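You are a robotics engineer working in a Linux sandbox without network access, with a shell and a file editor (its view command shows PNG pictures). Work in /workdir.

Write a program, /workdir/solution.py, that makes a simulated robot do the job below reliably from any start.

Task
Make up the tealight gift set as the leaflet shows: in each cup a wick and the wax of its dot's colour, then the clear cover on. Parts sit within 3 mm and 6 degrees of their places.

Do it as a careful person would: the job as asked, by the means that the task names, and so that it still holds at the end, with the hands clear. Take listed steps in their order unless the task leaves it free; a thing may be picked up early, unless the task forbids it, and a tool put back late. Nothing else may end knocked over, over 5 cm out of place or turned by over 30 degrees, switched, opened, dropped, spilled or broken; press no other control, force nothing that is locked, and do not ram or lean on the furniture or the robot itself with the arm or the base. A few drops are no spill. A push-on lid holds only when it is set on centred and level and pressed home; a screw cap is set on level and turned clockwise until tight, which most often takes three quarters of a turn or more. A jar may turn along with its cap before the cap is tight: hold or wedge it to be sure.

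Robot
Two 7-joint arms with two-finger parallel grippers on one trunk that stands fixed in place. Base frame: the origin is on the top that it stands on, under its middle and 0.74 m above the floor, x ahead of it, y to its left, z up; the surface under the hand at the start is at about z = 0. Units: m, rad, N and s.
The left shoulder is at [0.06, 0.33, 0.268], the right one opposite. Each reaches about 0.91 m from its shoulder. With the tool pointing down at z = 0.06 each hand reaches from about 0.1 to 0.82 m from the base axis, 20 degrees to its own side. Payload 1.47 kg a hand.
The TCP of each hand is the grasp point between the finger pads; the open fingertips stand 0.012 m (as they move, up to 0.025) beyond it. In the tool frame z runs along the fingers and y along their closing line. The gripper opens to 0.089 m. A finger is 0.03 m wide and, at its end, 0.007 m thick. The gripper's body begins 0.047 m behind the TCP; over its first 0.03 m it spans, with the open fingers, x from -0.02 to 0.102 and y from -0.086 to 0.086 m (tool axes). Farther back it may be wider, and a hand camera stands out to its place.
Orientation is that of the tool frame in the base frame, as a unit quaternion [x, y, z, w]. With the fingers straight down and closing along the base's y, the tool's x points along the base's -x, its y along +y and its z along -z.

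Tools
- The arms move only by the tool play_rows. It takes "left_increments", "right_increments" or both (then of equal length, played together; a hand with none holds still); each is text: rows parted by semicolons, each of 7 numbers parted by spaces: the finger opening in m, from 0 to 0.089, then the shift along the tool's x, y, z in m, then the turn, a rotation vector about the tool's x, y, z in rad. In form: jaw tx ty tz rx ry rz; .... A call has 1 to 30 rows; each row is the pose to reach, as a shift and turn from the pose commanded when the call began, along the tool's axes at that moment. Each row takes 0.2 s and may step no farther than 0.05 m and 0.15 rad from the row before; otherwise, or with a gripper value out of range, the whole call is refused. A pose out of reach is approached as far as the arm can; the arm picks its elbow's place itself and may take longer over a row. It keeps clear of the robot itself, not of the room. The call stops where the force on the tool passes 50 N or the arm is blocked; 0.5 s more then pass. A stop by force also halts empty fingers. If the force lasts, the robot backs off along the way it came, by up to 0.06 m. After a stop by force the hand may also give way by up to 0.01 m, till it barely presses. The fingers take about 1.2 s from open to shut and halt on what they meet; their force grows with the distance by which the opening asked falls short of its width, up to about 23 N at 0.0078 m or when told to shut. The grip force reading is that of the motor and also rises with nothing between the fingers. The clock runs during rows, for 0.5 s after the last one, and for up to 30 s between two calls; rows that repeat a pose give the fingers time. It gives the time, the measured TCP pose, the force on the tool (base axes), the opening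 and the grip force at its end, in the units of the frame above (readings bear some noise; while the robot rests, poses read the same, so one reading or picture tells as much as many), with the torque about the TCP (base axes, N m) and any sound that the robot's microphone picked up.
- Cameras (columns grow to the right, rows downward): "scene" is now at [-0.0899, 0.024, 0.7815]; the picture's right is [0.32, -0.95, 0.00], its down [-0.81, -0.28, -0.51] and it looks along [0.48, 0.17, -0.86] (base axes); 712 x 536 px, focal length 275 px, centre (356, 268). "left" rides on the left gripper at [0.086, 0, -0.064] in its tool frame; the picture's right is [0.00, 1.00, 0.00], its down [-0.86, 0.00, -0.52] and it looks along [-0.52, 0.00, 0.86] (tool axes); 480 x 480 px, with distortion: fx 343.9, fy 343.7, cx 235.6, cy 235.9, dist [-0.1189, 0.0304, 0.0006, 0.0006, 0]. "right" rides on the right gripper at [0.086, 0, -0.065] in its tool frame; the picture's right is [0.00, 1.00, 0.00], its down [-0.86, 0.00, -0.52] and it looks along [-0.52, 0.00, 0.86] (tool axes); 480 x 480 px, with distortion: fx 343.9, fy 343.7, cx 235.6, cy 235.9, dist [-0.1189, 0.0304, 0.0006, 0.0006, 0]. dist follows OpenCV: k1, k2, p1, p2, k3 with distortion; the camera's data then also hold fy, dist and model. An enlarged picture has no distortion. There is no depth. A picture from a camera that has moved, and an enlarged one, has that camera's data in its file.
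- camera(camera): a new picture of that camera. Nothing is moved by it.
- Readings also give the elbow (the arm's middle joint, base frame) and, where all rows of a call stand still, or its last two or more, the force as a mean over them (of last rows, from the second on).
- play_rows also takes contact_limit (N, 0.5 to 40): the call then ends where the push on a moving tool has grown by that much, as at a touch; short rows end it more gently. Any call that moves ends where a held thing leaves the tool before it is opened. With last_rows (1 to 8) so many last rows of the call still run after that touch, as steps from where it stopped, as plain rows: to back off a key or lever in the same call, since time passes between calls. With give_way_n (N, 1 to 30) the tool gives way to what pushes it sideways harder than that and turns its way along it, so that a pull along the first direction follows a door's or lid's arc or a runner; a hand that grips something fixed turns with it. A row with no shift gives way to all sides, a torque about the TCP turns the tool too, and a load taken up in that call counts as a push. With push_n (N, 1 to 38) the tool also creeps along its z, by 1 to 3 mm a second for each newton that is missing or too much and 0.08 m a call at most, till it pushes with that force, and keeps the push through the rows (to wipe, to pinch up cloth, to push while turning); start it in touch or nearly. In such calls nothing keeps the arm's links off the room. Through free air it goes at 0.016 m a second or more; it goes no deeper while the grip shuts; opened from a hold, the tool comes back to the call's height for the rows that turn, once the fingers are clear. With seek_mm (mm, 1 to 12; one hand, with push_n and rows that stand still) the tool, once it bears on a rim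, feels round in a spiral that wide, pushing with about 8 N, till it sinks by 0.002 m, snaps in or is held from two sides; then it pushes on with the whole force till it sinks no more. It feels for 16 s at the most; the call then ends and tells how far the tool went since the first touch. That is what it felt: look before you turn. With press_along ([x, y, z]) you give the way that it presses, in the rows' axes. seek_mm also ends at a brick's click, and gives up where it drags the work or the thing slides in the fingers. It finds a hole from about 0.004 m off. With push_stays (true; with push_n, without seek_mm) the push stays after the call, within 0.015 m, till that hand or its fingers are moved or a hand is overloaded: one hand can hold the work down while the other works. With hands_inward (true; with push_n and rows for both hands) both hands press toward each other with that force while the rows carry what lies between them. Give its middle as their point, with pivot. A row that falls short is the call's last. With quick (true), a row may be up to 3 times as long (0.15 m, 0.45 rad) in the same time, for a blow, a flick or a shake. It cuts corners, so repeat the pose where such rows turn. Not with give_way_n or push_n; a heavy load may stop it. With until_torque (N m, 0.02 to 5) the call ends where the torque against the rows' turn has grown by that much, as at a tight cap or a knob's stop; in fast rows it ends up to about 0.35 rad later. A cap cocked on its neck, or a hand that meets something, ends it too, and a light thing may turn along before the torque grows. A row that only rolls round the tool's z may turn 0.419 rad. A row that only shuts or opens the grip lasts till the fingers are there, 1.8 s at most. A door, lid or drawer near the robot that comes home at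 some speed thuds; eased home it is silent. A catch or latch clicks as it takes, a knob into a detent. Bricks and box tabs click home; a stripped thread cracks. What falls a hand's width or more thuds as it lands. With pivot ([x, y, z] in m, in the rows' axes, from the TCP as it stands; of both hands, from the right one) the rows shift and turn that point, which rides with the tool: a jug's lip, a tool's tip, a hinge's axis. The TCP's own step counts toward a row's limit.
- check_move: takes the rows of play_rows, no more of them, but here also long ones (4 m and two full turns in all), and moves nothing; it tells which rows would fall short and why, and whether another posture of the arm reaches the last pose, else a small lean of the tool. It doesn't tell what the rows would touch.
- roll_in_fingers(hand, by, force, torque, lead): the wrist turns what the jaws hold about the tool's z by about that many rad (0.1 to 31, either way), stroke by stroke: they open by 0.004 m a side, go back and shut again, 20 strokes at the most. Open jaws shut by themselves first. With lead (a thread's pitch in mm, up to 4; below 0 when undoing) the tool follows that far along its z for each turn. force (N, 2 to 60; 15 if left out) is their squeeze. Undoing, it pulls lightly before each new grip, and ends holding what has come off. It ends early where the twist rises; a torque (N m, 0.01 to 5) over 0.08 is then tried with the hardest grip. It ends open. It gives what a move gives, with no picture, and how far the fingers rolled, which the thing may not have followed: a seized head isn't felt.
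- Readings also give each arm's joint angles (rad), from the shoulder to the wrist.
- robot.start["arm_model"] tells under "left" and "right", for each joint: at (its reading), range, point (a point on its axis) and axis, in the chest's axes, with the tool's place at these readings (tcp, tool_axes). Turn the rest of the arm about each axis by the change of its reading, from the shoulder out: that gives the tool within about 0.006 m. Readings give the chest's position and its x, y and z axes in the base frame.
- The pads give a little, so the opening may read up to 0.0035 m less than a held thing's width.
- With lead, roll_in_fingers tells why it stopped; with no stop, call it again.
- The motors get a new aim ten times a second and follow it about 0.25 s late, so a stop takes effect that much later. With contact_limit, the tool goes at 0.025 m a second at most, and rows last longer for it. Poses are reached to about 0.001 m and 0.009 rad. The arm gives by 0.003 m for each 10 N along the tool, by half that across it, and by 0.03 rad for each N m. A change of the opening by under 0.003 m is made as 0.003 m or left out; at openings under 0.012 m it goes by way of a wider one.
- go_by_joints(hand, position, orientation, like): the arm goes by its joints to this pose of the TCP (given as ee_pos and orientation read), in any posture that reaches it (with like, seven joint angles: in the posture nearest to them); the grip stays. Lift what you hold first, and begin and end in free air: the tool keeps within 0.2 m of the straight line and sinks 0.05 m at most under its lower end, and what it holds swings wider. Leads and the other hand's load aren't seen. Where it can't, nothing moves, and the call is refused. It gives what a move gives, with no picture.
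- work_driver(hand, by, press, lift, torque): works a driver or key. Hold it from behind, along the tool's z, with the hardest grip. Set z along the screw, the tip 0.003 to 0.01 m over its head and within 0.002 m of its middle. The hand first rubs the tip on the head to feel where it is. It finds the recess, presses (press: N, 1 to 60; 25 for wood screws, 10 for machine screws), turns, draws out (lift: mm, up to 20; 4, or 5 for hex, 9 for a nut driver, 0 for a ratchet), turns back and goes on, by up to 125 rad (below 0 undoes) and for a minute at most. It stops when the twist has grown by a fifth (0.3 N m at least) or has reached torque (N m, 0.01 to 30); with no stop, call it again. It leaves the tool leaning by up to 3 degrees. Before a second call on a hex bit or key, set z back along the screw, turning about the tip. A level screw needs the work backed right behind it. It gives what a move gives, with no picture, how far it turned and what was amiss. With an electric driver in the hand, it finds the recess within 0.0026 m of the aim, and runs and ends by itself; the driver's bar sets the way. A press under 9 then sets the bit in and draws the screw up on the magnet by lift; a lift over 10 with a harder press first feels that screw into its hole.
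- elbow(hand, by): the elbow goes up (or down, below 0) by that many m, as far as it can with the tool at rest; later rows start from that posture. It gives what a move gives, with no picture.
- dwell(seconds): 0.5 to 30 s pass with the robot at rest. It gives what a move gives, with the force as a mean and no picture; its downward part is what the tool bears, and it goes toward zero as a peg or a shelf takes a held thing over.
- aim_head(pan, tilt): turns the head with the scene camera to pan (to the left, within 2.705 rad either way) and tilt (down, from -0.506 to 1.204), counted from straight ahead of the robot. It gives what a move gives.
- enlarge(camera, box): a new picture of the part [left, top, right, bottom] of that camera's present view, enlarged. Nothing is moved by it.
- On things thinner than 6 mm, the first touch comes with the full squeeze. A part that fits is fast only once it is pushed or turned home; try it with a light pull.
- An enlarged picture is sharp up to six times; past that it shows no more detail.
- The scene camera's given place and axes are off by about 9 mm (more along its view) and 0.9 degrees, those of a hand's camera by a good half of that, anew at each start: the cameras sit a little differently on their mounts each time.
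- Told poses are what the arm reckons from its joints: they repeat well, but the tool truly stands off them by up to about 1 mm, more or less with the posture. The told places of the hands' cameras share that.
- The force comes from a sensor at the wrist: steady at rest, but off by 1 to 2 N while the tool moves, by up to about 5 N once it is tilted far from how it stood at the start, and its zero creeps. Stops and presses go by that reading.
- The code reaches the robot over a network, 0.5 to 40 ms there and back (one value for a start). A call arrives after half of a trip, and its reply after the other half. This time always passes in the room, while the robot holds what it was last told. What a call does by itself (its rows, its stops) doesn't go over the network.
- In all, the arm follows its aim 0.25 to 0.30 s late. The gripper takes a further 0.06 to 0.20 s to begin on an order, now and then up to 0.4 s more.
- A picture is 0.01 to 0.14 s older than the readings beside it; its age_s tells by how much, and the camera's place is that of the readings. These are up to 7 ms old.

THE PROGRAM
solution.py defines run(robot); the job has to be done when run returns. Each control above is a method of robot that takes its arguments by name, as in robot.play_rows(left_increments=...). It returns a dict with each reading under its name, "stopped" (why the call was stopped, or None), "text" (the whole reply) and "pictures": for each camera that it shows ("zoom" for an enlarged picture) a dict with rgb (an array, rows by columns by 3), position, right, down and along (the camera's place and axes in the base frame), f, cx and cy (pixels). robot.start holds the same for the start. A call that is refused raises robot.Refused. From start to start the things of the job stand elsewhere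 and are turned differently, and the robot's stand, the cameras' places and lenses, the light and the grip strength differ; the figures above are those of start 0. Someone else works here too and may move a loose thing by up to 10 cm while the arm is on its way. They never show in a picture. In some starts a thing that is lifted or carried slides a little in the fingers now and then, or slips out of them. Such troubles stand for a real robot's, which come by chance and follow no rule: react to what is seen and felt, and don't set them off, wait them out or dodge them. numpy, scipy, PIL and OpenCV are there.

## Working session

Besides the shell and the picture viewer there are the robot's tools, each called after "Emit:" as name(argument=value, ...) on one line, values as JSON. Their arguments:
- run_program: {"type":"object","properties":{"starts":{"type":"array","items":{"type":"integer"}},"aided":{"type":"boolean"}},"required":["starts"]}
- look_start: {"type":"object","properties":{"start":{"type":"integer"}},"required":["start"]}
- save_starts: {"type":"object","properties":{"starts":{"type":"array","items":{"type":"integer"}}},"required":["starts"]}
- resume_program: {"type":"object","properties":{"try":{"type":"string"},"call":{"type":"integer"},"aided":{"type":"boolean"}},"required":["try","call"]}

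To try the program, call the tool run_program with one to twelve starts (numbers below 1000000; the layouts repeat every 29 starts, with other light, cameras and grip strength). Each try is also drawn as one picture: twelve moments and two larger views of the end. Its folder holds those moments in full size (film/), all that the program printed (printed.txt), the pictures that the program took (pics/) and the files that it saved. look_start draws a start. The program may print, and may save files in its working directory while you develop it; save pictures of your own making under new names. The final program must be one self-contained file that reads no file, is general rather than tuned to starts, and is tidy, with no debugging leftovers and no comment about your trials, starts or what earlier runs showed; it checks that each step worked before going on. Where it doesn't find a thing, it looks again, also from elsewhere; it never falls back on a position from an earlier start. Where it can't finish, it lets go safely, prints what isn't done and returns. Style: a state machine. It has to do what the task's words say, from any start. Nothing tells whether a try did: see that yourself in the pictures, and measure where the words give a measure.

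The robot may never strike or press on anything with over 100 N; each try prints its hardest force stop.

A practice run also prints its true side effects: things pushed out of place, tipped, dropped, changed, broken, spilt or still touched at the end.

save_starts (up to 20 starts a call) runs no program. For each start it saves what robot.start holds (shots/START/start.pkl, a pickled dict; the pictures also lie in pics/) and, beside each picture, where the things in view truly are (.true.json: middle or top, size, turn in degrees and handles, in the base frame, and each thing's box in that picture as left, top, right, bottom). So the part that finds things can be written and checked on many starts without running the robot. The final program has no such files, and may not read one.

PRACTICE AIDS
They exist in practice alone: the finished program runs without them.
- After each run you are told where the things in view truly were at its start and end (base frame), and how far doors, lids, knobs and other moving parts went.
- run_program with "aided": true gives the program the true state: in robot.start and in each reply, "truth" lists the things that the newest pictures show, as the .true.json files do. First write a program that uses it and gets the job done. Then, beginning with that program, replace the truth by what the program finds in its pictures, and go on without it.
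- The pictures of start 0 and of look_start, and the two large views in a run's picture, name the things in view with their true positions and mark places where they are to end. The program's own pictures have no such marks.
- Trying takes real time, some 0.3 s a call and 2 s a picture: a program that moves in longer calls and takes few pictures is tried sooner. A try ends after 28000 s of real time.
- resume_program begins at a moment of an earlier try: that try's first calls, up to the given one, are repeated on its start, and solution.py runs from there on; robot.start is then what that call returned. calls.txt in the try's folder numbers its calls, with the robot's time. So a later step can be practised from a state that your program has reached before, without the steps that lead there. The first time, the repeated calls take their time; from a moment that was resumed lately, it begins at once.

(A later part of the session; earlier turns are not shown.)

```bash
cd /workdir; cat src/g_room.py src/k_arm.py
```

```text
# ---------------------------------------------------------------- the cover and the things round the work

ROOM = np.array([[0.0, -0.44], [0.76, 1.0]])
BASKET, BASKET_CORNER, BASKET_RIM, BASKET_LOAD = (0.15, 0.115), 0.025, 0.085, 0.15
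LEAFLET, LEAFLET_TOP = (0.21, 0.0965), 0.265
OTHER_TOP = 0.045


def outside(*excess):
    """Distance from a solid, given by how far points lie beyond each of its bounds; negative inside."""
    return np.sqrt(sum(np.maximum(e, 0) ** 2 for e in excess)) + np.minimum(np.maximum.reduce(excess), 0)


def slab(pose, half_x, half_y, top):
    """The distance function of a block that stands on the table."""
    def distance(points):
        u, v, z = np.moveaxis(local(pose, points), -1, 0)
        return outside(np.abs(u) - half_x, np.abs(v) - half_y, z - top)
    return distance


def tent(pose):
    """The distance function of the leaflet, which stands on the table like a roof."""
    def distance(points):
        u, v, z = np.moveaxis(local(pose, points), -1, 0)
        u, v, slope = np.abs(u) - LEAFLET[0] - 0.007, np.abs(v) - LEAFLET[1] - 0.007, LEAFLET_TOP / LEAFLET[1]
        return np.maximum(outside(u, v, z - LEAFLET_TOP - 0.01), (z + slope * v) / np.hypot(1, slope))
    return distance


def basket_wall(u, v):
    return outside(np.abs(u) - BASKET[0] + BASKET_CORNER, np.abs(v) - BASKET[1] + BASKET_CORNER) - BASKET_CORNER


def tub(pose):
    """The distance function of the basket, with the washing heaped up in it."""
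    def distance(points):
        u, v, z = np.moveaxis(local(pose, points), -1, 0)
        side, slope = basket_wall(u, v) - 0.001, 1.3
        return np.maximum(outside(side, z - BASKET_LOAD), (z - BASKET_RIM - 0.002 + slope * side) / np.hypot(1, slope))
    return distance


def best_matches(image, cells, weights, reach, count):
    """Poses (x, y, yaw) where the pattern weights(u, v) best matches a map, for a pattern like after half a turn."""
    step = cells[1, 0, 0] - cells[0, 0, 0]
    offsets = table_cells(np.outer([-1, 1], [1, 1]) * (reach // step) * step + [[0], [1e-6]], step)
    yaws = np.arange(0, np.pi, step / reach)
    scores = np.array([cv2.filter2D(np.float32(image), -1, np.float32(weights(*np.moveaxis(
        offsets @ rot("z", yaw)[:2, :2], -1, 0))), borderType=cv2.BORDER_CONSTANT) for yaw in yaws])
    best, poses = scores.max(0), []
    for _ in range(count):
        i, j = np.unravel_index(best.argmax(), best.shape)
        poses.append(np.r_[cells[i, j], yaws[scores[:, i, j].argmax()]])
        best[np.linalg.norm(cells - cells[i, j], axis=2) < reach / 3] = -np.inf
    return poses


def leaflet_weights(u, v):
    gap = outside(np.abs(u) - LEAFLET[0], np.abs(v) - LEAFLET[1])
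    return -np.sign(gap) * (np.abs(gap) < 0.02)


def rim_weights(u, v):
    gap = basket_wall(u, v) + 0.0015
    return np.exp(-(gap / 0.004) ** 2) - 0.4 * np.exp(-(gap / 0.01) ** 2)


def polish(score, pose, reach, steps=2):
    """Searches ever finer grids for the flat pose with the best score; returns both."""
    for _ in range(5):
        shifts = np.linspace(-reach, reach, 2 * steps + 1)
        poses = pose + grid(shifts, shifts, np.linspace(-3, 3, 5) * min(reach, 0.01))
        reach, steps = reach / 2, 2
        scores = score(poses)
        pose = poses[scores.argmax()]
    return scores.max(), pose


def all_placed(poses, points):
    return points @ rot("z", poses[:, 2]).transpose(0, 2, 1) + (poses * [1, 1, 0])[:, None]


def step_across(views, images, poses, inner, outer):
    """For each pose, the mean fall of the images from inner points to outer ones, up to 1."""
    total, count = np.zeros((2, len(poses)))
    for view, image in zip(views, images):
        if not view.shows(view.project(placed(poses[0], inner))).any():
            continue
        a, b = (view.project(all_placed(poses, points)) for points in (inner, outer))
        seen = view.shows(a) & view.shows(b)
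        total += (np.tanh(sample(image, a) - sample(image, b)) * seen).sum(1)
        count += seen.sum(1)
    return total / (count + len(inner) / 2)


def loop(half_x, half_y, z, grow, corner=0.0):
    """Points along a rectangle that is grown outward, without its corners."""
    x, y = np.linspace(corner - half_x, half_x - corner, 14), np.linspace(corner - half_y, half_y - corner, 10)
    return np.vstack([grid(x, [-half_y - grow, half_y + grow], [z]), grid([-half_x - grow, half_x + grow], y, [z])])


def flat_pose(part):
    return np.r_[part.foot[:2], np.arctan2(part.axes[1, 0], part.axes[0, 0])]


def fit_cover(views, pose, shift):
    """The cover near a flat pose, standing on a board, the table or the holder; a sure find scores over 0.6."""
    radius, height = SIZES["cover"]
    images = [view.warmth / -0.12 for view in views]
    fits = []
    for level in (0, BOARD_TOP, POCKET_FLOOR):
        def points(grow):
            label = grid(np.array([-1, 1]) * (LABEL_HALF_LENGTH - grow), np.linspace(-0.02, 0.02, 10), [level + height])
            return np.vstack([loop(COVER_HALF_LENGTH, radius, level + height, grow, 0.004)[[*range(10), *range(18, 48)]], label])

        inner, outer = points(-0.0025), points(0.0025)
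        score, found = polish(lambda poses: step_across(views, images, poses, inner, outer), pose, shift)
        fits.append(Part("cover", np.r_[found[:2], level], rot("z", found[2]), score))
    cover = max(fits, key=lambda part: part.score)
    heading = grid(np.linspace(-0.02, 0.02, 30), np.linspace(0.003, 0.013, 8), [height])
    ink = step_across(views, [view.light for view in views], flat_pose(cover)[None],
                      heading * [1, -1, 1] + UP * cover.foot[2], heading + UP * cover.foot[2])
    return replace(cover, axes=cover.axes @ rot("z", np.pi * (ink[0] < 0)))


def cover_guesses(views, area, count):
    """Flat poses where the views show a warm label between two hazy halves."""
    def weights(u, v):
        body = outside(np.abs(u) - COVER_HALF_LENGTH, np.abs(v) - SIZES["cover"][0])
        label = (body < 0) & (np.abs(u) < LABEL_HALF_LENGTH)
        around = (body > 0.008) & (body < 0.02)
        halves = (body < 0) & ~label
        return 0.6 * label / label.sum() + 0.4 * around / around.sum() - halves / halves.sum()

    cells = table_cells(area, 0.004)
    wood = wood_tones(views)
    images = [np.where(np.abs(view.tint) < 0.15, np.clip(view.warmth - wood[0] - wood[1], -0.2, 0), -0.1) for view in views]
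    return best_matches(mosaic(views, images, cells, 0.052), cells, weights, 0.13, count)


def wood_tones(views):
    cells = table_cells(WORK_AREA, 0.01)
    return np.median(np.concatenate([flat[seen] for flat, seen in (flatten(v, v.tones, cells, 0) for v in views)]), 0)


def find_boards(views, wood):
    """The cork boards, as (pose, half length, half width)."""
    cells = table_cells(WORK_AREA)
    images = [np.sign(cv2.blur(view.warmth, (5, 5)) - wood[0] - wood[1] - 0.2) for view in views]
    cork = np.uint8(mosaic(views, images, cells, BOARD_TOP) > 0)
    count, labels = cv2.connectedComponents(cv2.morphologyEx(cork, cv2.MORPH_OPEN, round_kernel(0.016 / MAP_STEP)))
    boards = []
    for patch in (cells[labels == i] for i in range(1, count)):
        if len(patch) * MAP_STEP ** 2 > 0.004:
            middle, size, angle = cv2.minAreaRect(np.float32(patch * 1000))
            boards.append((np.r_[np.array(middle) / 1000, np.radians(angle)], *(np.array(size) / 2000 + MAP_STEP / 2)))
    return boards


def distance_to(part, points):
    radius, height = SIZES[part.kind]
    u, v, z = np.moveaxis((points - part.foot) @ part.axes, -1, 0)
    if part.kind == "cover":
        return outside(np.abs(u) - COVER_HALF_LENGTH, np.abs(v) - radius, np.abs(z - height / 2) - height / 2)
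    across = np.hypot(u, v)
    if part.kind == "wick":
        return np.minimum(outside(across - radius, np.abs(z - DISC_HEIGHT / 2) - DISC_HEIGHT / 2),
                          outside(across - STEM_RADIUS, np.abs(z - height / 2) - height / 2))
    return outside(across - radius, np.abs(z - height / 2) - height / 2)


def find_obstacles(views, wood, known):
    """Distance functions of the leaflet, the basket and whatever else hides the table but isn't known."""
    cells = table_cells(ROOM, 0.005)
    pale = [np.tanh((wood[0] + wood[1] - 0.09 - cv2.blur(view.warmth, (3, 3))) / 0.05) for view in views]
    grey = [np.where(view.hues < 0, image, 0) for view, image in zip(views, pale)]
    found = []

    def unexplained(images, z):
        points = np.dstack([cells, np.full(cells.shape[:2], 0.012)])
        free = np.min([distance(points) for distance in [known, *found]], 0) > 0.012
        return np.where(free, mosaic(views, images, cells, z), -1)

    def leaflet_score(poses):
        return step_across(views, grey, poses, loop(*LEAFLET, 0, -0.004), loop(*LEAFLET, 0, 0.004))

    def rim_score(poses):
        rim = loop(*BASKET, BASKET_RIM, -0.0015, 0.03)
        return sum(step_across(views, bright, poses, rim, loop(*BASKET, BASKET_RIM, grow, 0.03)) for grow in (-0.006, 0.003)) / 2

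    guess = best_matches(unexplained(grey, 0), cells, leaflet_weights, 0.26, 1)[0]
    score, pose = polish(leaflet_score, guess, 0.012, 3)
    if score > 0.2:
        found.append(tent(pose))
    bright = [view.paleness for view in views]
    ridges = [cv2.blur(np.tanh(pale_detail(view, 0.011)), (5, 5)) * (image > 0) for view, image in zip(views, grey)]
    guesses = best_matches(np.maximum(unexplained(ridges, BASKET_RIM), 0), cells, rim_weights, 0.2, 3)
    score, pose = max((polish(rim_score, guess, 0.006, 3) for guess in guesses), key=lambda fit: fit[0])
    if score > 0.2:
        found.append(tub(pose))
    rest = cv2.morphologyEx(np.uint8(unexplained(pale, 0.01) > 0.6), cv2.MORPH_OPEN, round_kernel(11))
    gaps = np.float32(ndimage.distance_transform_edt(1 - rest) * 0.005) if rest.any() else np.ones(rest.shape, np.float32)

    def others(points):
        index = np.clip((points[..., :2] - ROOM[0]) / 0.005, 0, np.array(gaps.shape) - 1)
        return outside(sample(gaps, index[..., ::-1]) - 0.005, points[..., 2] - OTHER_TOP)

    return found + [others]


# ---------------------------------------------------------------- the arm

DOWN = np.diag([-1.0, 1.0, -1.0])
WIDE_OPEN = 0.089


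def pointing(yaw, lean=0.0):
    """Tool axes: straight down, leant about the closing line (camera side up if positive), turned."""
    return rot("z", yaw) @ rot("y", lean) @ DOWN


def fingertip(opening):
    """How far the fingertips stand beyond the TCP."""
    return np.interp(opening, [0, 0.02, 0.036, 0.045, 0.06, 0.089], [0.0241, 0.0251, 0.0245, 0.0234, 0.0208, 0.012])


def postures_between(a, b, shares):
    """Postures on the way from one to another, with the shoulder's three angles going the shortest way round."""
    ends = np.array([b, b * [1, -1, 1, 1, 1, 1, 1] + np.pi * np.array([1, 0, 1, 0, 0, 0, 0])])
    ways = np.c_[wrap(ends[:, :3] - a[:3]), ends[:, 3:] - a[3:]]
    return a + np.outer(shares, ways[(ways ** 2).sum(1).argmin()])


class Kinematics:
    """Closed-form model of a 7-joint arm with a ball shoulder, from the robot's own description."""

    def __init__(self, start, hand):
        model = start["arm_model"][hand]
        chest = np.array(start["chest axes"]).T
        points = np.array(model["point"] + [model["tcp"]]) @ chest.T + start["chest position"]
        axes = np.array(model["axis"]) @ chest.T
        for i, angle in enumerate(model["at"]):
            back = turn(-angle * unit(axes[i]))
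            points[i + 1:] = (points[i + 1:] - points[i]) @ back.T + points[i]
            axes[i + 1:] = axes[i + 1:] @ back.T
        self.shoulder = points[1]
        self.upper, self.fore, self.hand = np.diff(points[[1, 3, 5, 7]], axis=0) * [1, 0, 1]
        self.signs = np.sign(axes[:, 1] + axes[:, 2])
        self.limits = np.array(model["range"])

    def forward(self, joints):
        """TCP places, tool axes, elbows and wrists for rows of joint angles."""
        t = np.atleast_2d(joints) * self.signs
        upper = rot("z", t[:, 0]) @ rot("y", t[:, 1]) @ rot("z", t[:, 2])
        fore = upper @ rot("y", t[:, 3])
        hand = fore @ rot("z", t[:, 4]) @ rot("y", t[:, 5])
        elbow = self.shoulder + upper @ self.upper
        wrist = elbow + fore @ self.fore
        return wrist + hand @ self.hand, hand @ rot("z", t[:, 6] + np.pi), elbow, wrist

    def postures(self, place, axes):
        """Rows of joint angles that reach a pose with the wrist bent its usual way, over the range of the last joint."""
        t7 = np.linspace(-2.6, 2.6, 161)
        hand = axes @ rot("z", -t7 - np.pi)
        reach = np.einsum("nji,nj->ni", hand, self.shoulder - place + hand @ self.hand)
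        a, b = np.linalg.norm(self.upper), np.linalg.norm(self.fore)
        with np.errstate(invalid="ignore"):
            t4 = np.arccos(((reach ** 2).sum(1) - a * a - b * b) / (2 * a * b))
            t4 += np.arctan2(self.upper[0], self.upper[2]) - np.arctan2(self.fore[0], self.fore[2])
            back = -(rot("y", -np.nan_to_num(t4)) @ self.upper + self.fore)
            t6 = wrap(np.arccos(back[:, 2] / np.hypot(reach[:, 0], reach[:, 2])) - np.arctan2(reach[:, 0], reach[:, 2]))
        real = np.isfinite(t4 + t6)
        if not real.any():
            return np.zeros((0, 7))
        t4, t6, t7, hand, reach, back = (v[real] for v in (t4, t6, t7, hand, reach, back))
        mid = np.einsum("nij,nj->ni", rot("y", t6), reach)
        t5 = wrap(np.arctan2(back[:, 1], back[:, 0]) - np.arctan2(mid[:, 1], mid[:, 0]))
        upper = hand @ rot("y", -t6) @ rot("z", -t5) @ rot("y", -t4)
        t1, t2 = np.arctan2(upper[:, 1, 2], upper[:, 0, 2]), np.arccos(np.clip(upper[:, 2, 2], -1, 1))
        t3 = np.arctan2(upper[:, 2, 1], -upper[:, 2, 0])
        q = np.vstack([np.c_[t1, t2, t3, t4, t5, t6, t7],
                       np.c_[wrap(t1 + np.pi), -t2, wrap(t3 + np.pi), t4, t5, t6, t7]]) * self.signs
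        usual = (np.abs(q[:, 4]) < 1.5) & (q[:, 5] > 0.25) & (np.abs(q[:, 2]) < 1.6)
        return q[usual & ((q > self.limits[:, 0] + 0.02) & (q < self.limits[:, 1] - 0.02)).all(1)]

    def strain(self, q):
        """How awkward postures are: the elbow swung out or folded tight, twisted, or close to a joint's limit."""
        room = np.minimum(q - self.limits[:, 0], self.limits[:, 1] - q)
        swivel, folded = np.sin(q[:, 1]) * np.sin(q[:, 2]), np.maximum(1 - room[:, 3] / 0.22, 0)
        twist = 0.5 * q[:, 4] ** 2 + 0.2 * q[:, 2] ** 2 + 8 * np.maximum(np.abs(q[:, 6]) - 1.9, 0) ** 2
        return 10 * swivel ** 2 + 14 * folded ** 2 + twist + (0.03 / room).sum(1)

    def best(self, place, axes):
        """The easiest posture for a pose and its strain; (None, inf) if there is none."""
        q = self.postures(place, axes)
        if not len(q):
            return None, np.inf
        strain = self.strain(q)
        return q[strain.argmin()], strain.min()


class Arm:
    """One arm's readings and elementary moves. A move returns whether it ran to its end."""

    def __init__(self, robot, hand):
        self.robot, self.hand, self.model = robot, hand, Kinematics(robot.start, hand)
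        self.read(robot.start)
        self.jaw = min(self.width, WIDE_OPEN)

    def read(self, reply):
        self.place = np.array(reply[f"{self.hand}_ee_pos"])
        self.axes = Rotation.from_quat(reply[f"{self.hand}_orientation"]).as_matrix()
        self.joints, self.width = np.array(reply[f"{self.hand}_joint angles"]), reply[f"{self.hand}_grip_width"]
        return not reply.get("stopped")

    def easy_joints(self):
        """The easy posture that reaches the present pose with about the present roll."""
        options = self.model.postures(self.place, self.axes)
        if not len(options):
            return self.joints
        return options[(self.model.strain(options) + 3 * (options[:, 6] - self.joints[6]) ** 2).argmin()]

    def raise_elbow(self):
        """Brings the elbow up where it has sunk under that of the easy posture."""
        sunk = np.subtract(*self.model.forward([self.easy_joints(), self.joints])[2][:, 2])
        if sunk > 0.025:
            self.read(self.robot.elbow(hand=self.hand, by=float(sunk)))

    def row_to(self, place, axes):
        return np.concatenate([(place - self.place) @ self.axes, Rotation.from_matrix(self.axes.T @ axes).as_rotvec()], -1)

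    def play(self, rows, **options):
        text = ";".join(" ".join(f"{v:.6f}" for v in (self.jaw, *row)) for row in rows)
        return self.read(self.robot.play_rows(**{f"{self.hand}_increments": text}, **options))

    def glide(self, place, axes=None, step=0.025, **options):
        """Goes to a pose in a straight line."""
        row = self.row_to(place, self.axes if axes is None else axes)
        count = int(min(max(np.linalg.norm(row[:3]) / step, np.linalg.norm(row[3:]) / 0.1), 28)) + 1
        return self.play(np.outer(np.r_[1:count + 1, count] / count, row), **options)

    def shift(self, by, **options):
        return self.glide(self.place + by, **options)

    def follow(self, places, axes):
        """Goes through poses that lie a row's step apart."""
        for rows in np.array_split(np.arange(len(places)), len(places) // 25 + 1):
            if not self.play(self.row_to(places[rows], axes[rows])):
                return False
            left = self.row_to(places[rows[-1]], axes[rows[-1]])
            if np.linalg.norm(left[:3]) > 0.01 or np.linalg.norm(left[3:]) > 0.035:
                return False
        return True

    def grip(self, opening):
        self.jaw = opening
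        self.play(np.zeros((1, 6)))
        return self.play(np.zeros((2, 6)))

    def swing(self, joints):
        """Goes to a posture by the joints, on a way of the robot's choosing: for use high over the table."""
        place, axes = (v[0] for v in self.model.forward(joints)[:2])
        return self.read(self.robot.go_by_joints(hand=self.hand, position=place.tolist(), like=np.asarray(joints).tolist(),
                                                 orientation=Rotation.from_matrix(axes).as_quat().tolist()))
```

```bash
cd /workdir; cat src/l_plan.py
```

```text
# ---------------------------------------------------------------- the scene and its clearance

ROBOT_COLUMNS = ((0.06, 0.33, 0.07), (-0.02, 0.0, 0.08), (0.06, -0.33, 0.09))
WALLS = (0.645, -0.5)


def hand_spheres(opening):
    """Rows (x, y, z, radius) of spheres that enclose the hand, in the tool frame."""
    half, tip = opening / 2, fingertip(opening)
    side = np.vstack([
        grid([-0.0142, 0.0142], [half + 0.001, half + 0.006], [tip - 0.001], [0.0005]),
        grid(np.linspace(-0.0115, 0.0115, 5), [half + 0.0035], tip - np.arange(0.0036, 0.02, 0.005), [0.0036]),
        grid([-0.009, 0, 0.009], [half + 0.0065], tip - np.array([0.0255, 0.033, 0.0405]), [0.0065]),
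        np.linspace([0, half + 0.013, tip - 0.05, 0.014], [0, half + 0.031, -0.066, 0.017], 4),
        [[0, half / 2 + 0.04, -0.082, 0.02], [0, 0.02, -0.067, 0.023], [0.075, 0.015, -0.09, 0.032],
         [0, 0.025, -0.11, 0.044], [-0.06, 0.015, -0.13, 0.032]]])
    middle = np.vstack([grid(np.linspace(0.03, 0.085, 4), [0], [-0.066], [0.022]), grid([0], [0], [-0.16, -0.2, -0.24], [0.052])])
    return np.vstack([side, side * [1, -1, 1, 1], middle])


def part_spheres(part):
    """Spheres that enclose a part."""
    radius, height = SIZES[part.kind]
    along = np.linspace(-0.08, 0.08, 5) if part.kind == "cover" else np.zeros(1)
    return np.c_[part.middle + np.outer(along, part.axes[:, 0]), np.full(len(along), np.hypot(radius, height / 2))]


def columns(points):
    return np.min([np.hypot(points[..., 0] - x, points[..., 1] - y) - radius for x, y, radius in ROBOT_COLUMNS], 0)


def walls(points):
    return np.minimum(WALLS[0] - points[..., 0], points[..., 1] - WALLS[1])


def unexplored(points):
    """What may stand on the table before it has been looked at."""
    return points[..., 2] - 0.17


@dataclass
class Scene:
    """What is known of the table. Seated parts are kept by their step, in the holder's frame."""
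    holder: np.ndarray = None
    boards: list = field(default_factory=list)
    obstacles: list = field(default_factory=lambda: [unexplored])
    loose: list = field(default_factory=list)
    seated: dict = field(default_factory=dict)

    def parts(self):
        return self.loose + [part.out_of(*frame_of(self.holder)) for part in self.seated.values()]

    def empty_pockets(self):
        return [i for i in range(4) if ("cup", i) not in self.seated]

    def to_holder(self, points):
        u, v, z = np.moveaxis(local(self.holder, points), -1, 0)
        return np.min([outside(np.abs(u) - half, np.maximum(low - v, v - high), z - top)
                       for (half, low, high), top in ((BASE_OUTLINE, DOT_TOP), (PLATFORM_OUTLINE, PLATFORM_TOP))], 0)

    def to_ground(self, points):
        return np.min([points[..., 2]] + [slab(*board, BOARD_TOP)(points) for board in self.boards], 0)

    def known(self, without=None):
        """Distance functions of the robot's stand, the holder and the parts."""
        parts = [partial(distance_to, part) for part in self.parts() if part is not without]
        return [columns] + parts + ([] if self.holder is None else [self.to_holder])

    def crowding(self, spheres, places, axes, scale, without=None):
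        """For each pose of the tool, a cost that is 1 for each thing touched and soars beyond that."""
        centres = spheres[:, :3] @ axes.transpose(0, 2, 1) + places[:, None]
        middle = centres.mean(1)
        extent = np.linalg.norm(centres - middle[:, None], axis=2).max(initial=0) + spheres[:, 3].max() + 5 * scale
        cost = np.zeros(len(places))
        for solid in [self.to_ground, walls] + self.obstacles + self.known(without):
            near = solid(middle) < extent
            if near.any():
                gap = (solid(centres[near]) - spheres[:, 3]).min(1)
                cost[near] += np.exp(-np.maximum(gap, 0) / scale) + 2000 * np.maximum(-gap, 0)
        return cost

    def free_spots(self):
        """A few roomy, level places within easy reach, as rows (x, y, z); those on a board come first."""
        cells = table_cells(np.array([[0.24, -0.12], [0.46, 0.62]]))
        low, high = (np.dstack([cells, np.full(cells.shape[:2], z)]) for z in (-1.0, 0.03))
        inside = np.max([np.full(cells.shape[:2], -1.0)] + [-slab(*board, BOARD_TOP)(low) for board in self.boards], 0)
        room = np.min([solid(high) for solid in self.obstacles + self.known()], 0)
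        merit = np.minimum(room, 0.1) + 0.02 * (inside > 0) + 0.1 * np.minimum(np.abs(inside), 0.06)
        spots = np.reshape(peaks(merit * (np.abs(inside) > 0.025), cells, 0.05, 0.04, 6), (-1, 2))
        return np.c_[spots, BOARD_TOP * (self.to_ground(np.c_[spots, np.full(len(spots), 0.005)]) < 0)]


# ---------------------------------------------------------------- planning

PINCH_WIDTH = {"cup": 0.0403, "wick": 0.0023, "cover": 0.053, **dict.fromkeys(WAXES, 0.0357)}
# How far a part may drop onto its seat where the fingers can't follow it down.
DROP = {"cup": 0.002, "wick": 0.002, "cover": 0.002, **dict.fromkeys(WAXES, 0.005)}
APPROACH, HOVER_LEVEL = 0.05, 0.08
MOST_LEAN, MOST_SEAT_LEAN, MOST_COST, MOST_SEAT_COST = 1.2, 0.65, 9.0, 5.5
RELAY_COST, LYING_WICK = 1.5, 1.73
# Axes, in the tool frame, of a wick that is held by its disc.
ACROSS = np.array([[0.0, 1, 0], [0, 0, 1], [1, 0, 0]])


def approach_opening(kind):
    return PINCH_WIDTH[kind] + 0.012


def release_opening(kind):
    return max(PINCH_WIDTH[kind] + 0.005, 0.012)


def grips(kind):
    """Ways to hold a part, as its poses in the tool frame with their cost as score, cheapest first.

    A grip pinches the part's axis at some depth under its top, at some inset from the fingertips
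    and some offset across the pads, with the part leant in the pads' plane. A wick that lies
    along a wall can instead be pinched by the faces of its disc.
    """
    depths, insets, offsets, leans = [0.006, 0.003, 0.0095], [0.004], [0, -0.007, 0.007], np.arange(-11, 12) * 0.15
    if kind == "wick":
        depths, insets, offsets = np.arange(0.008, 0.029, 0.004), [0.004, 0.0025], [0, -0.006, 0.006, -0.012, 0.012]
        leans = np.arange(-13, 14) * 0.15
    elif kind == "cover":
        depths, offsets, leans = [0.016], [0], np.arange(-1, 4) * 0.15
    radius, height = SIZES[kind]
    tip, found = fingertip(PINCH_WIDTH[kind]), []
    for lean, axes in zip(leans, pointing(0, leans).transpose(0, 2, 1)):
        for depth, inset, offset in product(depths, insets, offsets):
            foot = [offset, 0, tip - inset] - axes[:, 2] * (height - depth)
            disc = foot + axes[:, 2] * DISC_HEIGHT + np.outer([-radius, 0, radius], axes[:, 0])
            if kind != "wick" or outside(np.abs(disc[:, 0]) - 0.015, disc[:, 2] - tip).min() > 0.002:
                cost = 0.6 * abs(lean) + 30 * abs(offset) + 25 * abs(depth - depths[0]) + 300 * (insets[0] - inset)
                found.append(Part(kind, foot, axes, cost))
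    if kind == "cover":
        found += [replace(grip, axes=grip.axes @ rot("z", np.pi)) for grip in found]
    elif kind == "wick":
        found += [Part(kind, np.array([offset, 0, tip + 0.0028]), rot("z", side) @ ACROSS, 1.5 + 30 * abs(offset))
                  for offset in offsets for side in (0, np.pi)]
    return sorted(found, key=lambda grip: grip.score)


def spun(part):
    """Feet, axes and costs of the poses that will do for a part's; the cover's label should keep its direction."""
    if part.kind == "cover":
        axes, costs = part.axes @ rot("z", np.array([0, np.pi])), np.array([0, 2.0])
    else:
        spins, costs = np.linspace(0, 2 * np.pi, 24, endpoint=False), np.zeros(24)
        axes = rot("z", np.arctan2(part.up[1], part.up[0])) @ rot("y", part.tilt) @ rot("z", spins)
    return np.tile(part.foot, (len(axes), 1)), axes, costs


@dataclass
class Pose:
    """A pose of the tool, a posture that reaches it, and the cost of choosing it."""
    place: np.ndarray
    axes: np.ndarray
    joints: np.ndarray = None
    cost: float = np.inf


class Planner:
    """Chooses grips, viewpoints and routes. Poses that led to a setback are shunned afterwards."""

    def __init__(self, arm, scene):
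        self.arm, self.model, self.scene, self.shunned = arm, arm.model, scene, []

    def forearm_cost(self, joints):
        _, _, elbows, wrists = self.model.forward(joints)
        points = np.linspace(wrists, elbows, 6, axis=1)
        gaps = np.min([solid(points) for solid in self.scene.obstacles + [walls]], 0).min(1) - 0.06
        return np.exp(-np.maximum(gaps, 0) / 0.015) + 500 * np.maximum(-gaps, 0)

    def easiest(self, places, axes, costs, bound=MOST_COST):
        """The cheapest of some poses once the arm's strain is added; its cost is infinite if none will do."""
        best, dislike = Pose(None, None), np.zeros(len(costs))
        for pose in self.shunned:
            dislike += 1.5 * np.exp(-((places - pose.place) ** 2).sum(1) / 0.03 ** 2 - ((axes - pose.axes) ** 2).sum((1, 2)) / 0.3)
        for i in np.argsort(costs + dislike):
            limit = min(bound, best.cost - dislike[i])
            joints, strain = self.model.best(places[i], axes[i]) if costs[i] < limit else (None, np.inf)
            cost = costs[i] + 0.1 * strain
            if cost < limit:
                cost += self.forearm_cost(joints)[0] + 0.06 * abs(joints[6] - self.arm.joints[6])
            if cost < limit:
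                best = Pose(places[i], axes[i], joints, cost + dislike[i])
        return best

    def holding(self, poses, grip, opening, lift=0.0, without=None):
        """Places, axes and costs of the tool poses that hold a part, with this grip, at each of its poses.

        A part that is let go may drop by `lift`; for one that is taken, `without`, the way in has to be clear too.
        """
        (feet, axes, costs), spheres = poses, hand_spheres(opening)
        if without:
            spheres = np.vstack([spheres, spheres - [0, 0, APPROACH, 0]])
        tools = axes @ grip.axes.T
        places = feet - tools @ grip.foot
        lean = np.arccos(np.clip(-tools[:, 2, 2], -1, 1))
        costs = np.where(lean < MOST_LEAN, costs + 0.7 * lean ** 2, np.inf)
        usable = np.isfinite(costs)
        costs[usable] += self.scene.crowding(spheres, places[usable] + UP * lift, tools[usable], 0.004, without)
        return places, tools, costs

    def seating(self, seat, grip, bound=MOST_COST):
        """The tool's pose that sets a held part on its seat, if it can be with the camera looking along the holder."""
        if seat.kind != grip.kind or np.arccos(np.clip(-grip.up[2], -1, 1)) > MOST_SEAT_LEAN:
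            return Pose(None, None)
        places, tools, costs = self.holding(spun(seat), grip, release_opening(grip.kind), DROP[grip.kind])
        facing_off = tools[:, :, 0] @ (placed(self.scene.holder, np.zeros(3)) - seat.foot) * -3
        return self.easiest(places, tools, costs + np.maximum(facing_off, 0), min(bound, MOST_SEAT_COST))

    def hovering(self, pose, seat, grip, spheres):
        """A pose over a seating pose; beside it for the cover, where the camera sees most of the holder past it."""
        lift = UP * (HOVER_LEVEL - seat.foot[2])
        if seat.kind != "cover":
            return self.beside(pose, lift)
        shifts = lift + grid([-0.04, 0, 0.04], [-0.15, -0.12, 0.08, 0.11, 0.14], [0, 0.03]) @ seat.axes.T
        places, axes = pose.place + shifts, np.tile(pose.axes, (len(shifts), 1, 1))
        sights = (placed(self.scene.holder, holder_curves([])[0]) - places[:, None]) @ pose.axes - CAMERA_PLACE
        hidden = distance_to(grip, CAMERA_PLACE + np.multiply.outer(np.linspace(0.1, 0.8, 15), sights)).min(0) < 0.003
        sights = sights @ CAMERA_AXES
        shown = ~hidden & (np.abs(sights[..., :2]).max(2) < 0.68 * sights[..., 2])
        costs = 4 * (1 - shown.mean(1)) + 3 * np.linalg.norm(shifts - lift, axis=1)
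        return self.easiest(places, axes, costs + self.scene.crowding(spheres, places, axes, 0.008))

    def rests(self, kind):
        """Feet, axes and costs of a part's poses on free spots: such that it stands up, or lying where it can be righted."""
        spots, safe = self.scene.free_spots(), {"wick": 0.42, "cover": 0.0}.get(kind, 0.7)
        lying = {"wick": LYING_WICK, "cover": 0.0}.get(kind, np.pi / 2)
        tilts = np.unique(np.r_[np.linspace(-safe, safe, 7), -lying, lying])
        spot, yaw, tilt = grid(range(len(spots)), np.linspace(0, 2 * np.pi, 12, endpoint=False), tilts).T
        spots, axes = spots[spot.astype(int)], rot("z", yaw) @ rot("y", tilt)
        feet = spots - axes[:, :, 2] * SIZES[kind][1] / 2
        feet[:, 2] = spots[:, 2] + foot_height(kind, np.cos(tilt))
        costs = 0.05 * spot + np.where(np.abs(tilt) > safe, 3.0, 0.6 * (tilt / max(safe, 0.1)) ** 2)
        for i in np.flatnonzero(np.abs(tilt) > safe):
            tools = pointing(yaw[i] + np.pi * (tilt[i] < 0), 0.8)[None]
            places = spots[i] + UP * 0.015 - tools[:, :, 2] * 0.03
            costs[i] += self.easiest(places, tools, self.scene.crowding(hand_spheres(approach_opening(kind)), places, tools, 0.004)).cost
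        return feet, axes, costs

    def setting_down(self, rests, grip, bound=MOST_COST):
        """The tool's pose that leaves a held part in one of its resting poses."""
        return self.easiest(*self.holding(rests, grip, release_opening(grip.kind), 0.001), bound)

    def picking(self, part, seat):
        """The tool's pose that takes a part such that it can go on to a seat, if need be by way of a free spot."""
        poses, rests = spun(part), self.rests(part.kind)
        best, bound, direct = Pose(None, None), 2 * MOST_COST, part.tilt < 0.1 and part.kind == seat.kind
        for grip in grips(part.kind):
            left = bound - grip.score
            pose = self.easiest(*self.holding(poses, grip, approach_opening(part.kind), without=part), min(left, MOST_COST))
            if pose.cost < left:
                left = min(left - pose.cost, MOST_COST)
                onward = self.seating(seat, grip, left).cost
                if not np.isfinite(onward) and left > RELAY_COST and not (direct and np.isfinite(best.cost)):
                    onward = RELAY_COST + self.setting_down(rests, grip, left - RELAY_COST).cost + MOST_COST / 2 * direct
                if grip.score + pose.cost + onward < bound:
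                    best, bound = pose, grip.score + pose.cost + onward
        return best

    def viewpoint(self, point, spheres, earlier=(), distance=0.2, yaws=None, leans=(0.0, 0.3, -0.25)):
        """A pose from which the camera sees a point, and from another side than the earlier views did."""
        yaws = np.linspace(0, 2 * np.pi, 12, endpoint=False) if yaws is None else yaws
        yaw, lean, back, aside, ahead = grid(yaws, leans, [0, 0.04, 0.09], [0, -0.05, 0.05], [0, 0.04]).T
        axes = pointing(yaw, lean)
        sights = np.einsum("nij,nj->ni", axes, np.outer(distance + back, CAMERA_AXES[:, 2]) + np.c_[ahead, aside, 0 * back])
        places = point - sights - axes @ CAMERA_PLACE
        costs = 6 * back + 4 * np.abs(aside) + 4 * ahead + 0.6 * np.abs(lean - leans[0]) + 0.02 * ((axes - self.arm.axes) ** 2).sum((1, 2))
        costs += 2 * self.scene.crowding(spheres, places, axes, 0.015)
        line = point - unit(sights)[:, None] * np.linspace(0.04, 0.16, 9)[:, None]
        costs += 3 * (np.min([solid(line) for solid in self.scene.obstacles + [columns]], 0).min(1) < 0.008)
        for view in earlier:
            costs += 3 * np.maximum(1 - np.arccos(np.clip(unit(sights) @ unit(point - view.place), -1, 1)) / 0.8, 0) ** 2
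        return self.easiest(places, axes, costs)

    def beside(self, pose, shift):
        """A pose shifted, in the posture nearest to its own; the pose itself if that is out of reach."""
        options = self.model.postures(pose.place + shift, pose.axes)
        if not len(options):
            return pose
        return replace(pose, place=pose.place + shift, joints=options[((options - pose.joints) ** 2).sum(1).argmin()])

    def route(self, goal, spheres):
        """The postures to pass through to a pose: straight, or higher up, or over the middle of the table; None if none is clear."""
        def rating(route):
            steps, lengths = [], []
            for a, b in zip(route, route[1:]):
                length = np.abs(postures_between(a, b, [1]) - a).max()
                shares = np.linspace(0, 1, int(length / 0.05) + 3)
                steps.extend(postures_between(a, b, shares))
                lengths.extend(np.diff(shares, prepend=0) * length)
            crowding = self.scene.crowding(spheres, *self.model.forward(steps)[:2], 0.012) + self.forearm_cost(steps)
            if crowding.max() > max(crowding[0], crowding[-1]) + MOST_COST:
                return np.inf
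            return 10 * crowding @ lengths + crowding.max() + 0.3 * len(route)

        start = Pose(self.arm.place, self.arm.axes, self.arm.easy_joints())
        routes = []
        for height in (0, 0.14, 0.19, 0.25, 0.32):
            ends = [self.beside(pose, UP * (height - pose.place[2])).joints if height > pose.place[2] + 0.01 else None
                    for pose in (start, goal)]
            middle = np.array([0.32, np.clip((start.place[1] + goal.place[1]) / 2, -0.1, 0.6), max(height, 0.25)])
            home = np.r_[self.model.best(middle, pointing(np.pi))[0][:6], (start.joints[6] + goal.joints[6]) / 2]
            for way in ([ends[0], ends[1]], [ends[0], home, ends[1]]):
                routes.append([start.joints, *(q for q in way if q is not None), goal.joints])
        ratings = [rating(route) for route in routes]
        return routes[np.argmin(ratings)] if np.isfinite(min(ratings)) else None

    def path(self, route):
        """The tool's places and axes along a route, a row's step apart, with a pause at each corner."""
        rows = []
        for a, b in zip(route, route[1:]):
            share = np.linspace(0, 1, 60)
            places, axes = self.model.forward(postures_between(a, b, share))[:2]
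            turns = Rotation.from_matrix(axes[1:] @ axes[:-1].transpose(0, 2, 1)).magnitude()
            progress = np.r_[0, np.cumsum(np.maximum(np.linalg.norm(np.diff(places, axis=0), axis=1) / 0.035, turns / 0.105) + 1e-6)]
            marks = np.interp(np.linspace(0, progress[-1], int(progress[-1]) + 2)[1:], progress, share)
            rows.append(postures_between(a, b, np.r_[marks, 1]))
        return self.model.forward(np.vstack(rows))[:2]
```

```bash
cd /workdir; sed -n 1,290p src/m_machine.py
```

```text
# ---------------------------------------------------------------- the state machine

LAYERS = ("cup", "wick", "wax")
SEAT_LEVEL = {"cup": POCKET_FLOOR, "wick": POCKET_FLOOR + CUP_FLOOR, "wax": POCKET_FLOOR + CUP_FLOOR, "cover": POCKET_FLOOR}
# For each layer: how high over its seat a part first meets something, the push in N, and how far short it may stop.
INSERTION = {"cup": (0.008, 7, 0.002), "wick": (0.003, 2, 0.004), "wax": (0.038, 3, 0.008), "cover": (0.008, 9, 0.002)}
SURE = {"cover": 0.6, "wick": 0.55, "cup": 0.6, **dict.fromkeys(WAXES, 0.6)}
PLAIN_WICK, FAINT = 0.7, 0.3
MOST_SETBACKS, MOST_RELAYS = 8, 6
TWISTED = 1.75


class Setback(Exception):
    """Something didn't work out; once the hand is clear the machine goes on with the state `then`, or a new survey."""

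    def __init__(self, trouble, then=None):
        super().__init__(trouble)
        self.then = then


def require(condition, trouble, then=None):
    if not condition:
        raise Setback(trouble, then)


def settled(part):
    """A measured part, set exactly upright or exactly on the table or a board where it nearly is."""
    if part.kind != "cover" and part.tilt < (0.25 if part.kind == "wick" else 0.2):
        part = replace(part, foot=part.middle - UP * SIZES[part.kind][1] / 2, axes=np.eye(3))
    gap = BOARD_TOP * (part.lowest > BOARD_TOP / 2) - part.lowest
    return part.shifted(UP * gap) if abs(gap) < 0.003 else part


def by_disc(grip):
    return abs(grip.up[1]) > 0.7


def squeezed(part):
    """A part in the tool frame, as the closing pads leave it: centred between them and square to them."""
    if by_disc(part):
        return replace(part, foot=part.foot * [1, 0, 1], axes=rot("z", np.pi * (part.up[1] < 0)) @ ACROSS)
    axes = rot("y", np.arctan2(part.up[0], part.up[2])) @ rot("z", np.pi * (part.axes[1, 1] < 0))
    return replace(part, foot=part.top * [1, 0, 1] - axes[:, 2] * SIZES[part.kind][1], axes=axes)


def lowered(views, level):
    """Views in which what rests on a level appears to rest on the table."""
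    return [view.within(UP * level, np.eye(3)) for view in views]


def on_holder(part):
    return part.lowest > BOARD_TOP + 0.003


def measure(views, guess):
    """A loose part near a guess, as the views show it."""
    level = (guess.lowest - BOARD_TOP / 2) * on_holder(guess)
    views, guess = lowered(views, level), guess.shifted(-UP * level)
    if guess.kind == "cover":
        part = fit_cover(views, flat_pose(guess), 0.008)
    elif guess.kind == "wick":
        part = fit_wick(views, guess)
    else:
        part = fit_round(views, guess.kind, guess.middle[:2])
        part.score *= looks_like(views, part)
    return settled(part.shifted(UP * level))


def measure_seated(views, seat):
    """The part that sits on a seat, as the views show it; None if there is none or it sits badly."""
    hidden = SEAT_LEVEL["cup"] + SIZES["cup"][1] if seat.kind in WAXES else PLATFORM_TOP + 0.002
    twist, most_tilt, least_score = (0.02, 0.05, 0.38) if seat.kind == "cover" else (0.08, 0.1, 0.45)
    part = refit([view.above(hidden) for view in views], seat, 0.002, twist)
    in_place = np.linalg.norm(part.middle - seat.middle) < 0.003 and part.tilt < most_tilt
    return part if in_place and part.score > least_score and has_colour(views, part) else None


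def candidates(views, kind, area, taken, level=0.0):
    """What may be loose parts of a kind within an area and on or just over a level, likeliest first."""
    low = lowered(views, level)
    if kind == "cover":
        guesses = [Part(kind, *frame_of(pose)) for pose in cover_guesses(low, area, 3)]
    elif kind == "wick":
        guesses = wick_guesses(low, area, 14 if len(views) > 2 else 4, taken)
    else:
        guesses = [Part(kind, np.r_[spot, 0]) for spot in round_spots(low, kind, area, 3 if kind in WAXES[:3] else 10)]
    return sorted((measure(views, guess.shifted(UP * level)) for guess in guesses), key=lambda part: -part.score)


class Machine:
    """Each state is a method that does one thing, checks it and returns the next state."""

    def __init__(self, robot):
        self.robot, self.arm, self.scene = robot, Arm(robot, "left"), Scene()
        self.planner = Planner(self.arm, self.scene)
        self.mount, self.sweep, self.sweeps, self.looked_at = np.zeros(6), [], 0, deque(maxlen=10)
        self.colours, self.steps, self.step, self.begun = None, [], None, set()
        self.part = self.held = self.goal = None
        self.setbacks, self.relays = Counter(), Counter()

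    def run(self):
        state = self.make_room
        while state and self.setbacks[self.step] <= MOST_SETBACKS + 2:
            try:
                state = state()
            except (Setback, self.robot.Refused, ValueError, IndexError) as trouble:
                print(f"{self.describe(self.step)}: {trouble}")
                self.setbacks[self.step] += 1
                then = getattr(trouble, "then", None) or (self.survey if self.sweeps else self.make_room)
                state = partial(self.recover, then if self.setbacks[self.step] <= MOST_SETBACKS else self.finish)
        undone = [self.describe(step) for step in self.steps if step not in self.scene.seated]
        print("The gift set is made up." if self.steps and not undone else f"Not done: {', '.join(undone) or 'everything'}.")

    # ---- helpers

    def describe(self, step):
        if step is None:
            return "looking round"
        return "the cover" if step[0] == "cover" else f"the {step[0]} at the {self.colours[step[1]]} dot"

    def kind(self, step):
        return self.colours[step[1]] if step[0] == "wax" else step[0]

    def seat(self, step):
        """Where a step's part belongs."""
        along = 0 if step[0] == "cover" else POCKET_X[step[1]]
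        return Part(self.kind(step), np.array([along, 0, SEAT_LEVEL[step[0]]])).out_of(*frame_of(self.scene.holder))

    def load(self):
        """The held part in the base frame."""
        return self.held.out_of(self.arm.place, self.arm.axes)

    def spheres(self, opening=None):
        """The hand as it is, or at another opening while it is empty, and its load."""
        if self.held:
            return np.vstack([hand_spheres(self.arm.width), part_spheres(self.held)])
        return hand_spheres(opening or self.arm.width)

    def snap(self, box=None):
        """A view of the hand camera, or an enlarged one of a box of its picture."""
        if box:
            picture = self.robot.enlarge(camera="left", box=box)["pictures"]["zoom"]
        else:
            self.arm.read(self.robot.dwell(seconds=0.5))
            picture = self.robot.camera(camera="left")["pictures"]["left"]
        view = View(picture, self.arm.place, self.arm.axes, self.mount)
        return view.without(hull_points(self.load())) if self.held else view

    def snap_between_fingers(self, box):
        return self.snap(box).within(self.arm.place, self.arm.axes).whole()

    def moved(self, ran):
        require(ran, "the move was cut short")

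    def rise(self):
        """Lifts the hand high over the middle of the table."""
        arm = self.arm
        self.moved(arm.shift(UP * max(0.2 - arm.place[2], 0)))
        self.moved(arm.glide(np.array([np.clip(arm.place[0], 0.3, 0.36), min(arm.place[1], 0.65), 0.33])))
        arm.raise_elbow()

    def travel(self, goal):
        """Takes the hand to a pose on a clear way, after easing the arm where it has wound itself up."""
        require(goal.joints is not None, "no pose of the hand is clear and in reach")
        self.goal = goal
        self.arm.raise_elbow()
        if abs(self.arm.joints[2]) > TWISTED:
            self.note("twisted", self.arm.joints)
            self.rise()
            self.moved(self.arm.swing(self.arm.easy_joints()))
        route = self.planner.route(goal, self.spheres())
        if route is None:
            self.note("no route", self.arm.place, goal.place)
            self.rise()
            route = self.planner.route(goal, self.spheres())
        require(route is not None, "there is no clear way")
        self.moved(self.arm.follow(*self.planner.path(route)))
        self.arm.raise_elbow()
        require(not self.held or self.has_hold(self.held.kind), "the part slipped out")

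    def view_from(self, pose):
        self.travel(pose)
        if not self.held and self.arm.jaw < WIDE_OPEN:
            self.arm.grip(WIDE_OPEN)
        return self.snap()

    def look(self, point, distance=0.2, details=()):
        """Two views of a point from different sides, and for each of the details two enlarged ones."""
        views, enlarged = [], [[] for _ in details]
        for _ in range(2):
            views.append(self.view_from(self.planner.viewpoint(point, self.spheres(WIDE_OPEN), views, distance)))
            for detail, pair in zip(details, enlarged):
                pair.append(self.snap(views[-1].box_round(detail, 0.036)))
        return views, enlarged

    def closely(self, guess):
        """A loose part near a guess as two views from close by show it, and those views."""
        details = [guess.middle] * (guess.kind == "wick")
        views, enlarged = self.look(guess.middle, 0.27 if guess.kind == "cover" else 0.2, details)
        found = measure(views, guess)
        if guess.kind == "wick":
            found = refit(enlarged[0], measure(enlarged[0], found), 0.002, 0.08)
        elif guess.kind != "cover":
            found = replace(refit(views, found, 0.003, 0.2), score=found.score)
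        return settled(found), views

    def has_hold(self, kind):
        return abs(self.arm.width - PINCH_WIDTH[kind]) < (0.0017 if kind == "wick" else 0.002)

    def let_go(self):
        self.arm.grip(release_opening(self.held.kind))
        self.held = None
        self.moved(self.arm.shift(UP * 0.05))

    def is_new(self, part):
        """Whether a find is neither a known part nor a picture on something tall."""
        clear = min(solid(np.r_[part.middle[:2], 0.055]) for solid in self.scene.obstacles) > -0.01
        rivals = self.scene.loose + [other for other in self.scene.parts() if other.kind == part.kind]
        core = np.linspace(part.foot, part.top, 20)
        return clear and all(distance_to(other, part.middle) > 0.006 and distance_to(other, core).min() > 0 for other in rivals)

    def adopt(self, finds):
        """Adds the best of some finds to the loose parts, as far as they are sure, new and wanted."""
        for part in sorted(finds, key=lambda part: -part.score):
            if part.score > SURE[part.kind] and self.missing(part.kind) > 0 and self.is_new(part):
                self.scene.loose.append(part)

    def confirm(self, guesses, looks):
        """Looks closely at the likeliest guesses at missing parts, and round them for wicks; adopts what proves true."""
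        while guesses and looks:
            guesses.sort(key=lambda part: part.score)
            guess = guesses.pop()
            fresh = self.is_new(guess) and all(np.linalg.norm(guess.middle - seen) > 0.012 for seen in self.looked_at)
            if fresh and guess.score > FAINT and self.missing(guess.kind) > 0:
                (found, views), looks = self.closely(guess), looks - 1
                self.note("close look", guess, found)
                self.looked_at.append(guess.middle)
                self.adopt([found])
                guesses += self.wicks_in(views, guess.middle[:2] + [[-0.09], [0.09]])

    def wicks_in(self, views, area):
        if self.missing("wick") <= 0:
            return []
        return candidates([view.past(self.scene.obstacles) for view in views], "wick", area, self.taken)

    def taken(self, points):
        return np.min([solid(points) - 0.003 for solid in self.scene.known()] + [solid(points) for solid in self.scene.obstacles], 0) < 0.001

    def missing(self, kind):
        wanted = sum(self.kind(step) == kind for step in self.steps if step not in self.scene.seated)
        return wanted - sum(part.kind == kind for part in self.scene.loose + [self.held] if part)

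    def map_obstacles(self):
        wood, known = wood_tones(self.sweep), self.scene.known()
        self.scene.boards = find_boards(self.sweep, wood)
        self.scene.obstacles = find_obstacles(self.sweep, wood, lambda points: np.min([solid(points) for solid in known], 0))

    def examine(self, pocket):
        """Looks at a pocket, or for None at the cover's seat, and records what sits there."""
        steps = [step for step in self.steps if step[1] == pocket and step[0] in self.begun]
        middle = self.seat(steps[-1]).middle
        views, enlarged = self.look(middle, 0.24) if pocket is None else self.look(middle, details=[middle])
        holder, share = track_holder(views, self.scene.holder, [i for i in self.scene.empty_pockets() if i != pocket], pocket is None)
        if share > 0.3:
            self.scene.holder = holder
        hidden = False
        for step in reversed(steps):
            part = self.seat(step) if hidden else measure_seated(enlarged[0] if enlarged else views, self.seat(step))
            self.note("examined", step, share, part, part and (part.middle - self.seat(step).middle) * 1000)
            self.scene.seated.pop(step, None)
            if part:
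                self.scene.seated[step] = part.into(*frame_of(self.scene.holder))
                hidden |= part.kind in WAXES

    # ---- states

    def make_room(self):
        """Parks the right arm high up and lifts the left hand over the table."""
        right = Arm(self.robot, "right")
        right.read(self.robot.elbow(hand="right", by=0.3))
        right.shift([-0.03, 0, 0.1])
        self.moved(right.swing(np.array([0.1, -0.6, 0, 1.6, 0, 0.9, np.clip(right.joints[6], -2.5, 2.5)])))
        self.rise()
        return self.survey

    def survey(self):
        """Sweeps the camera over the table, each time along another path, and finds the holder."""
        axes = pointing(np.pi / 2 + np.pi * (self.sweeps // 2 % 2), 0.45)
```

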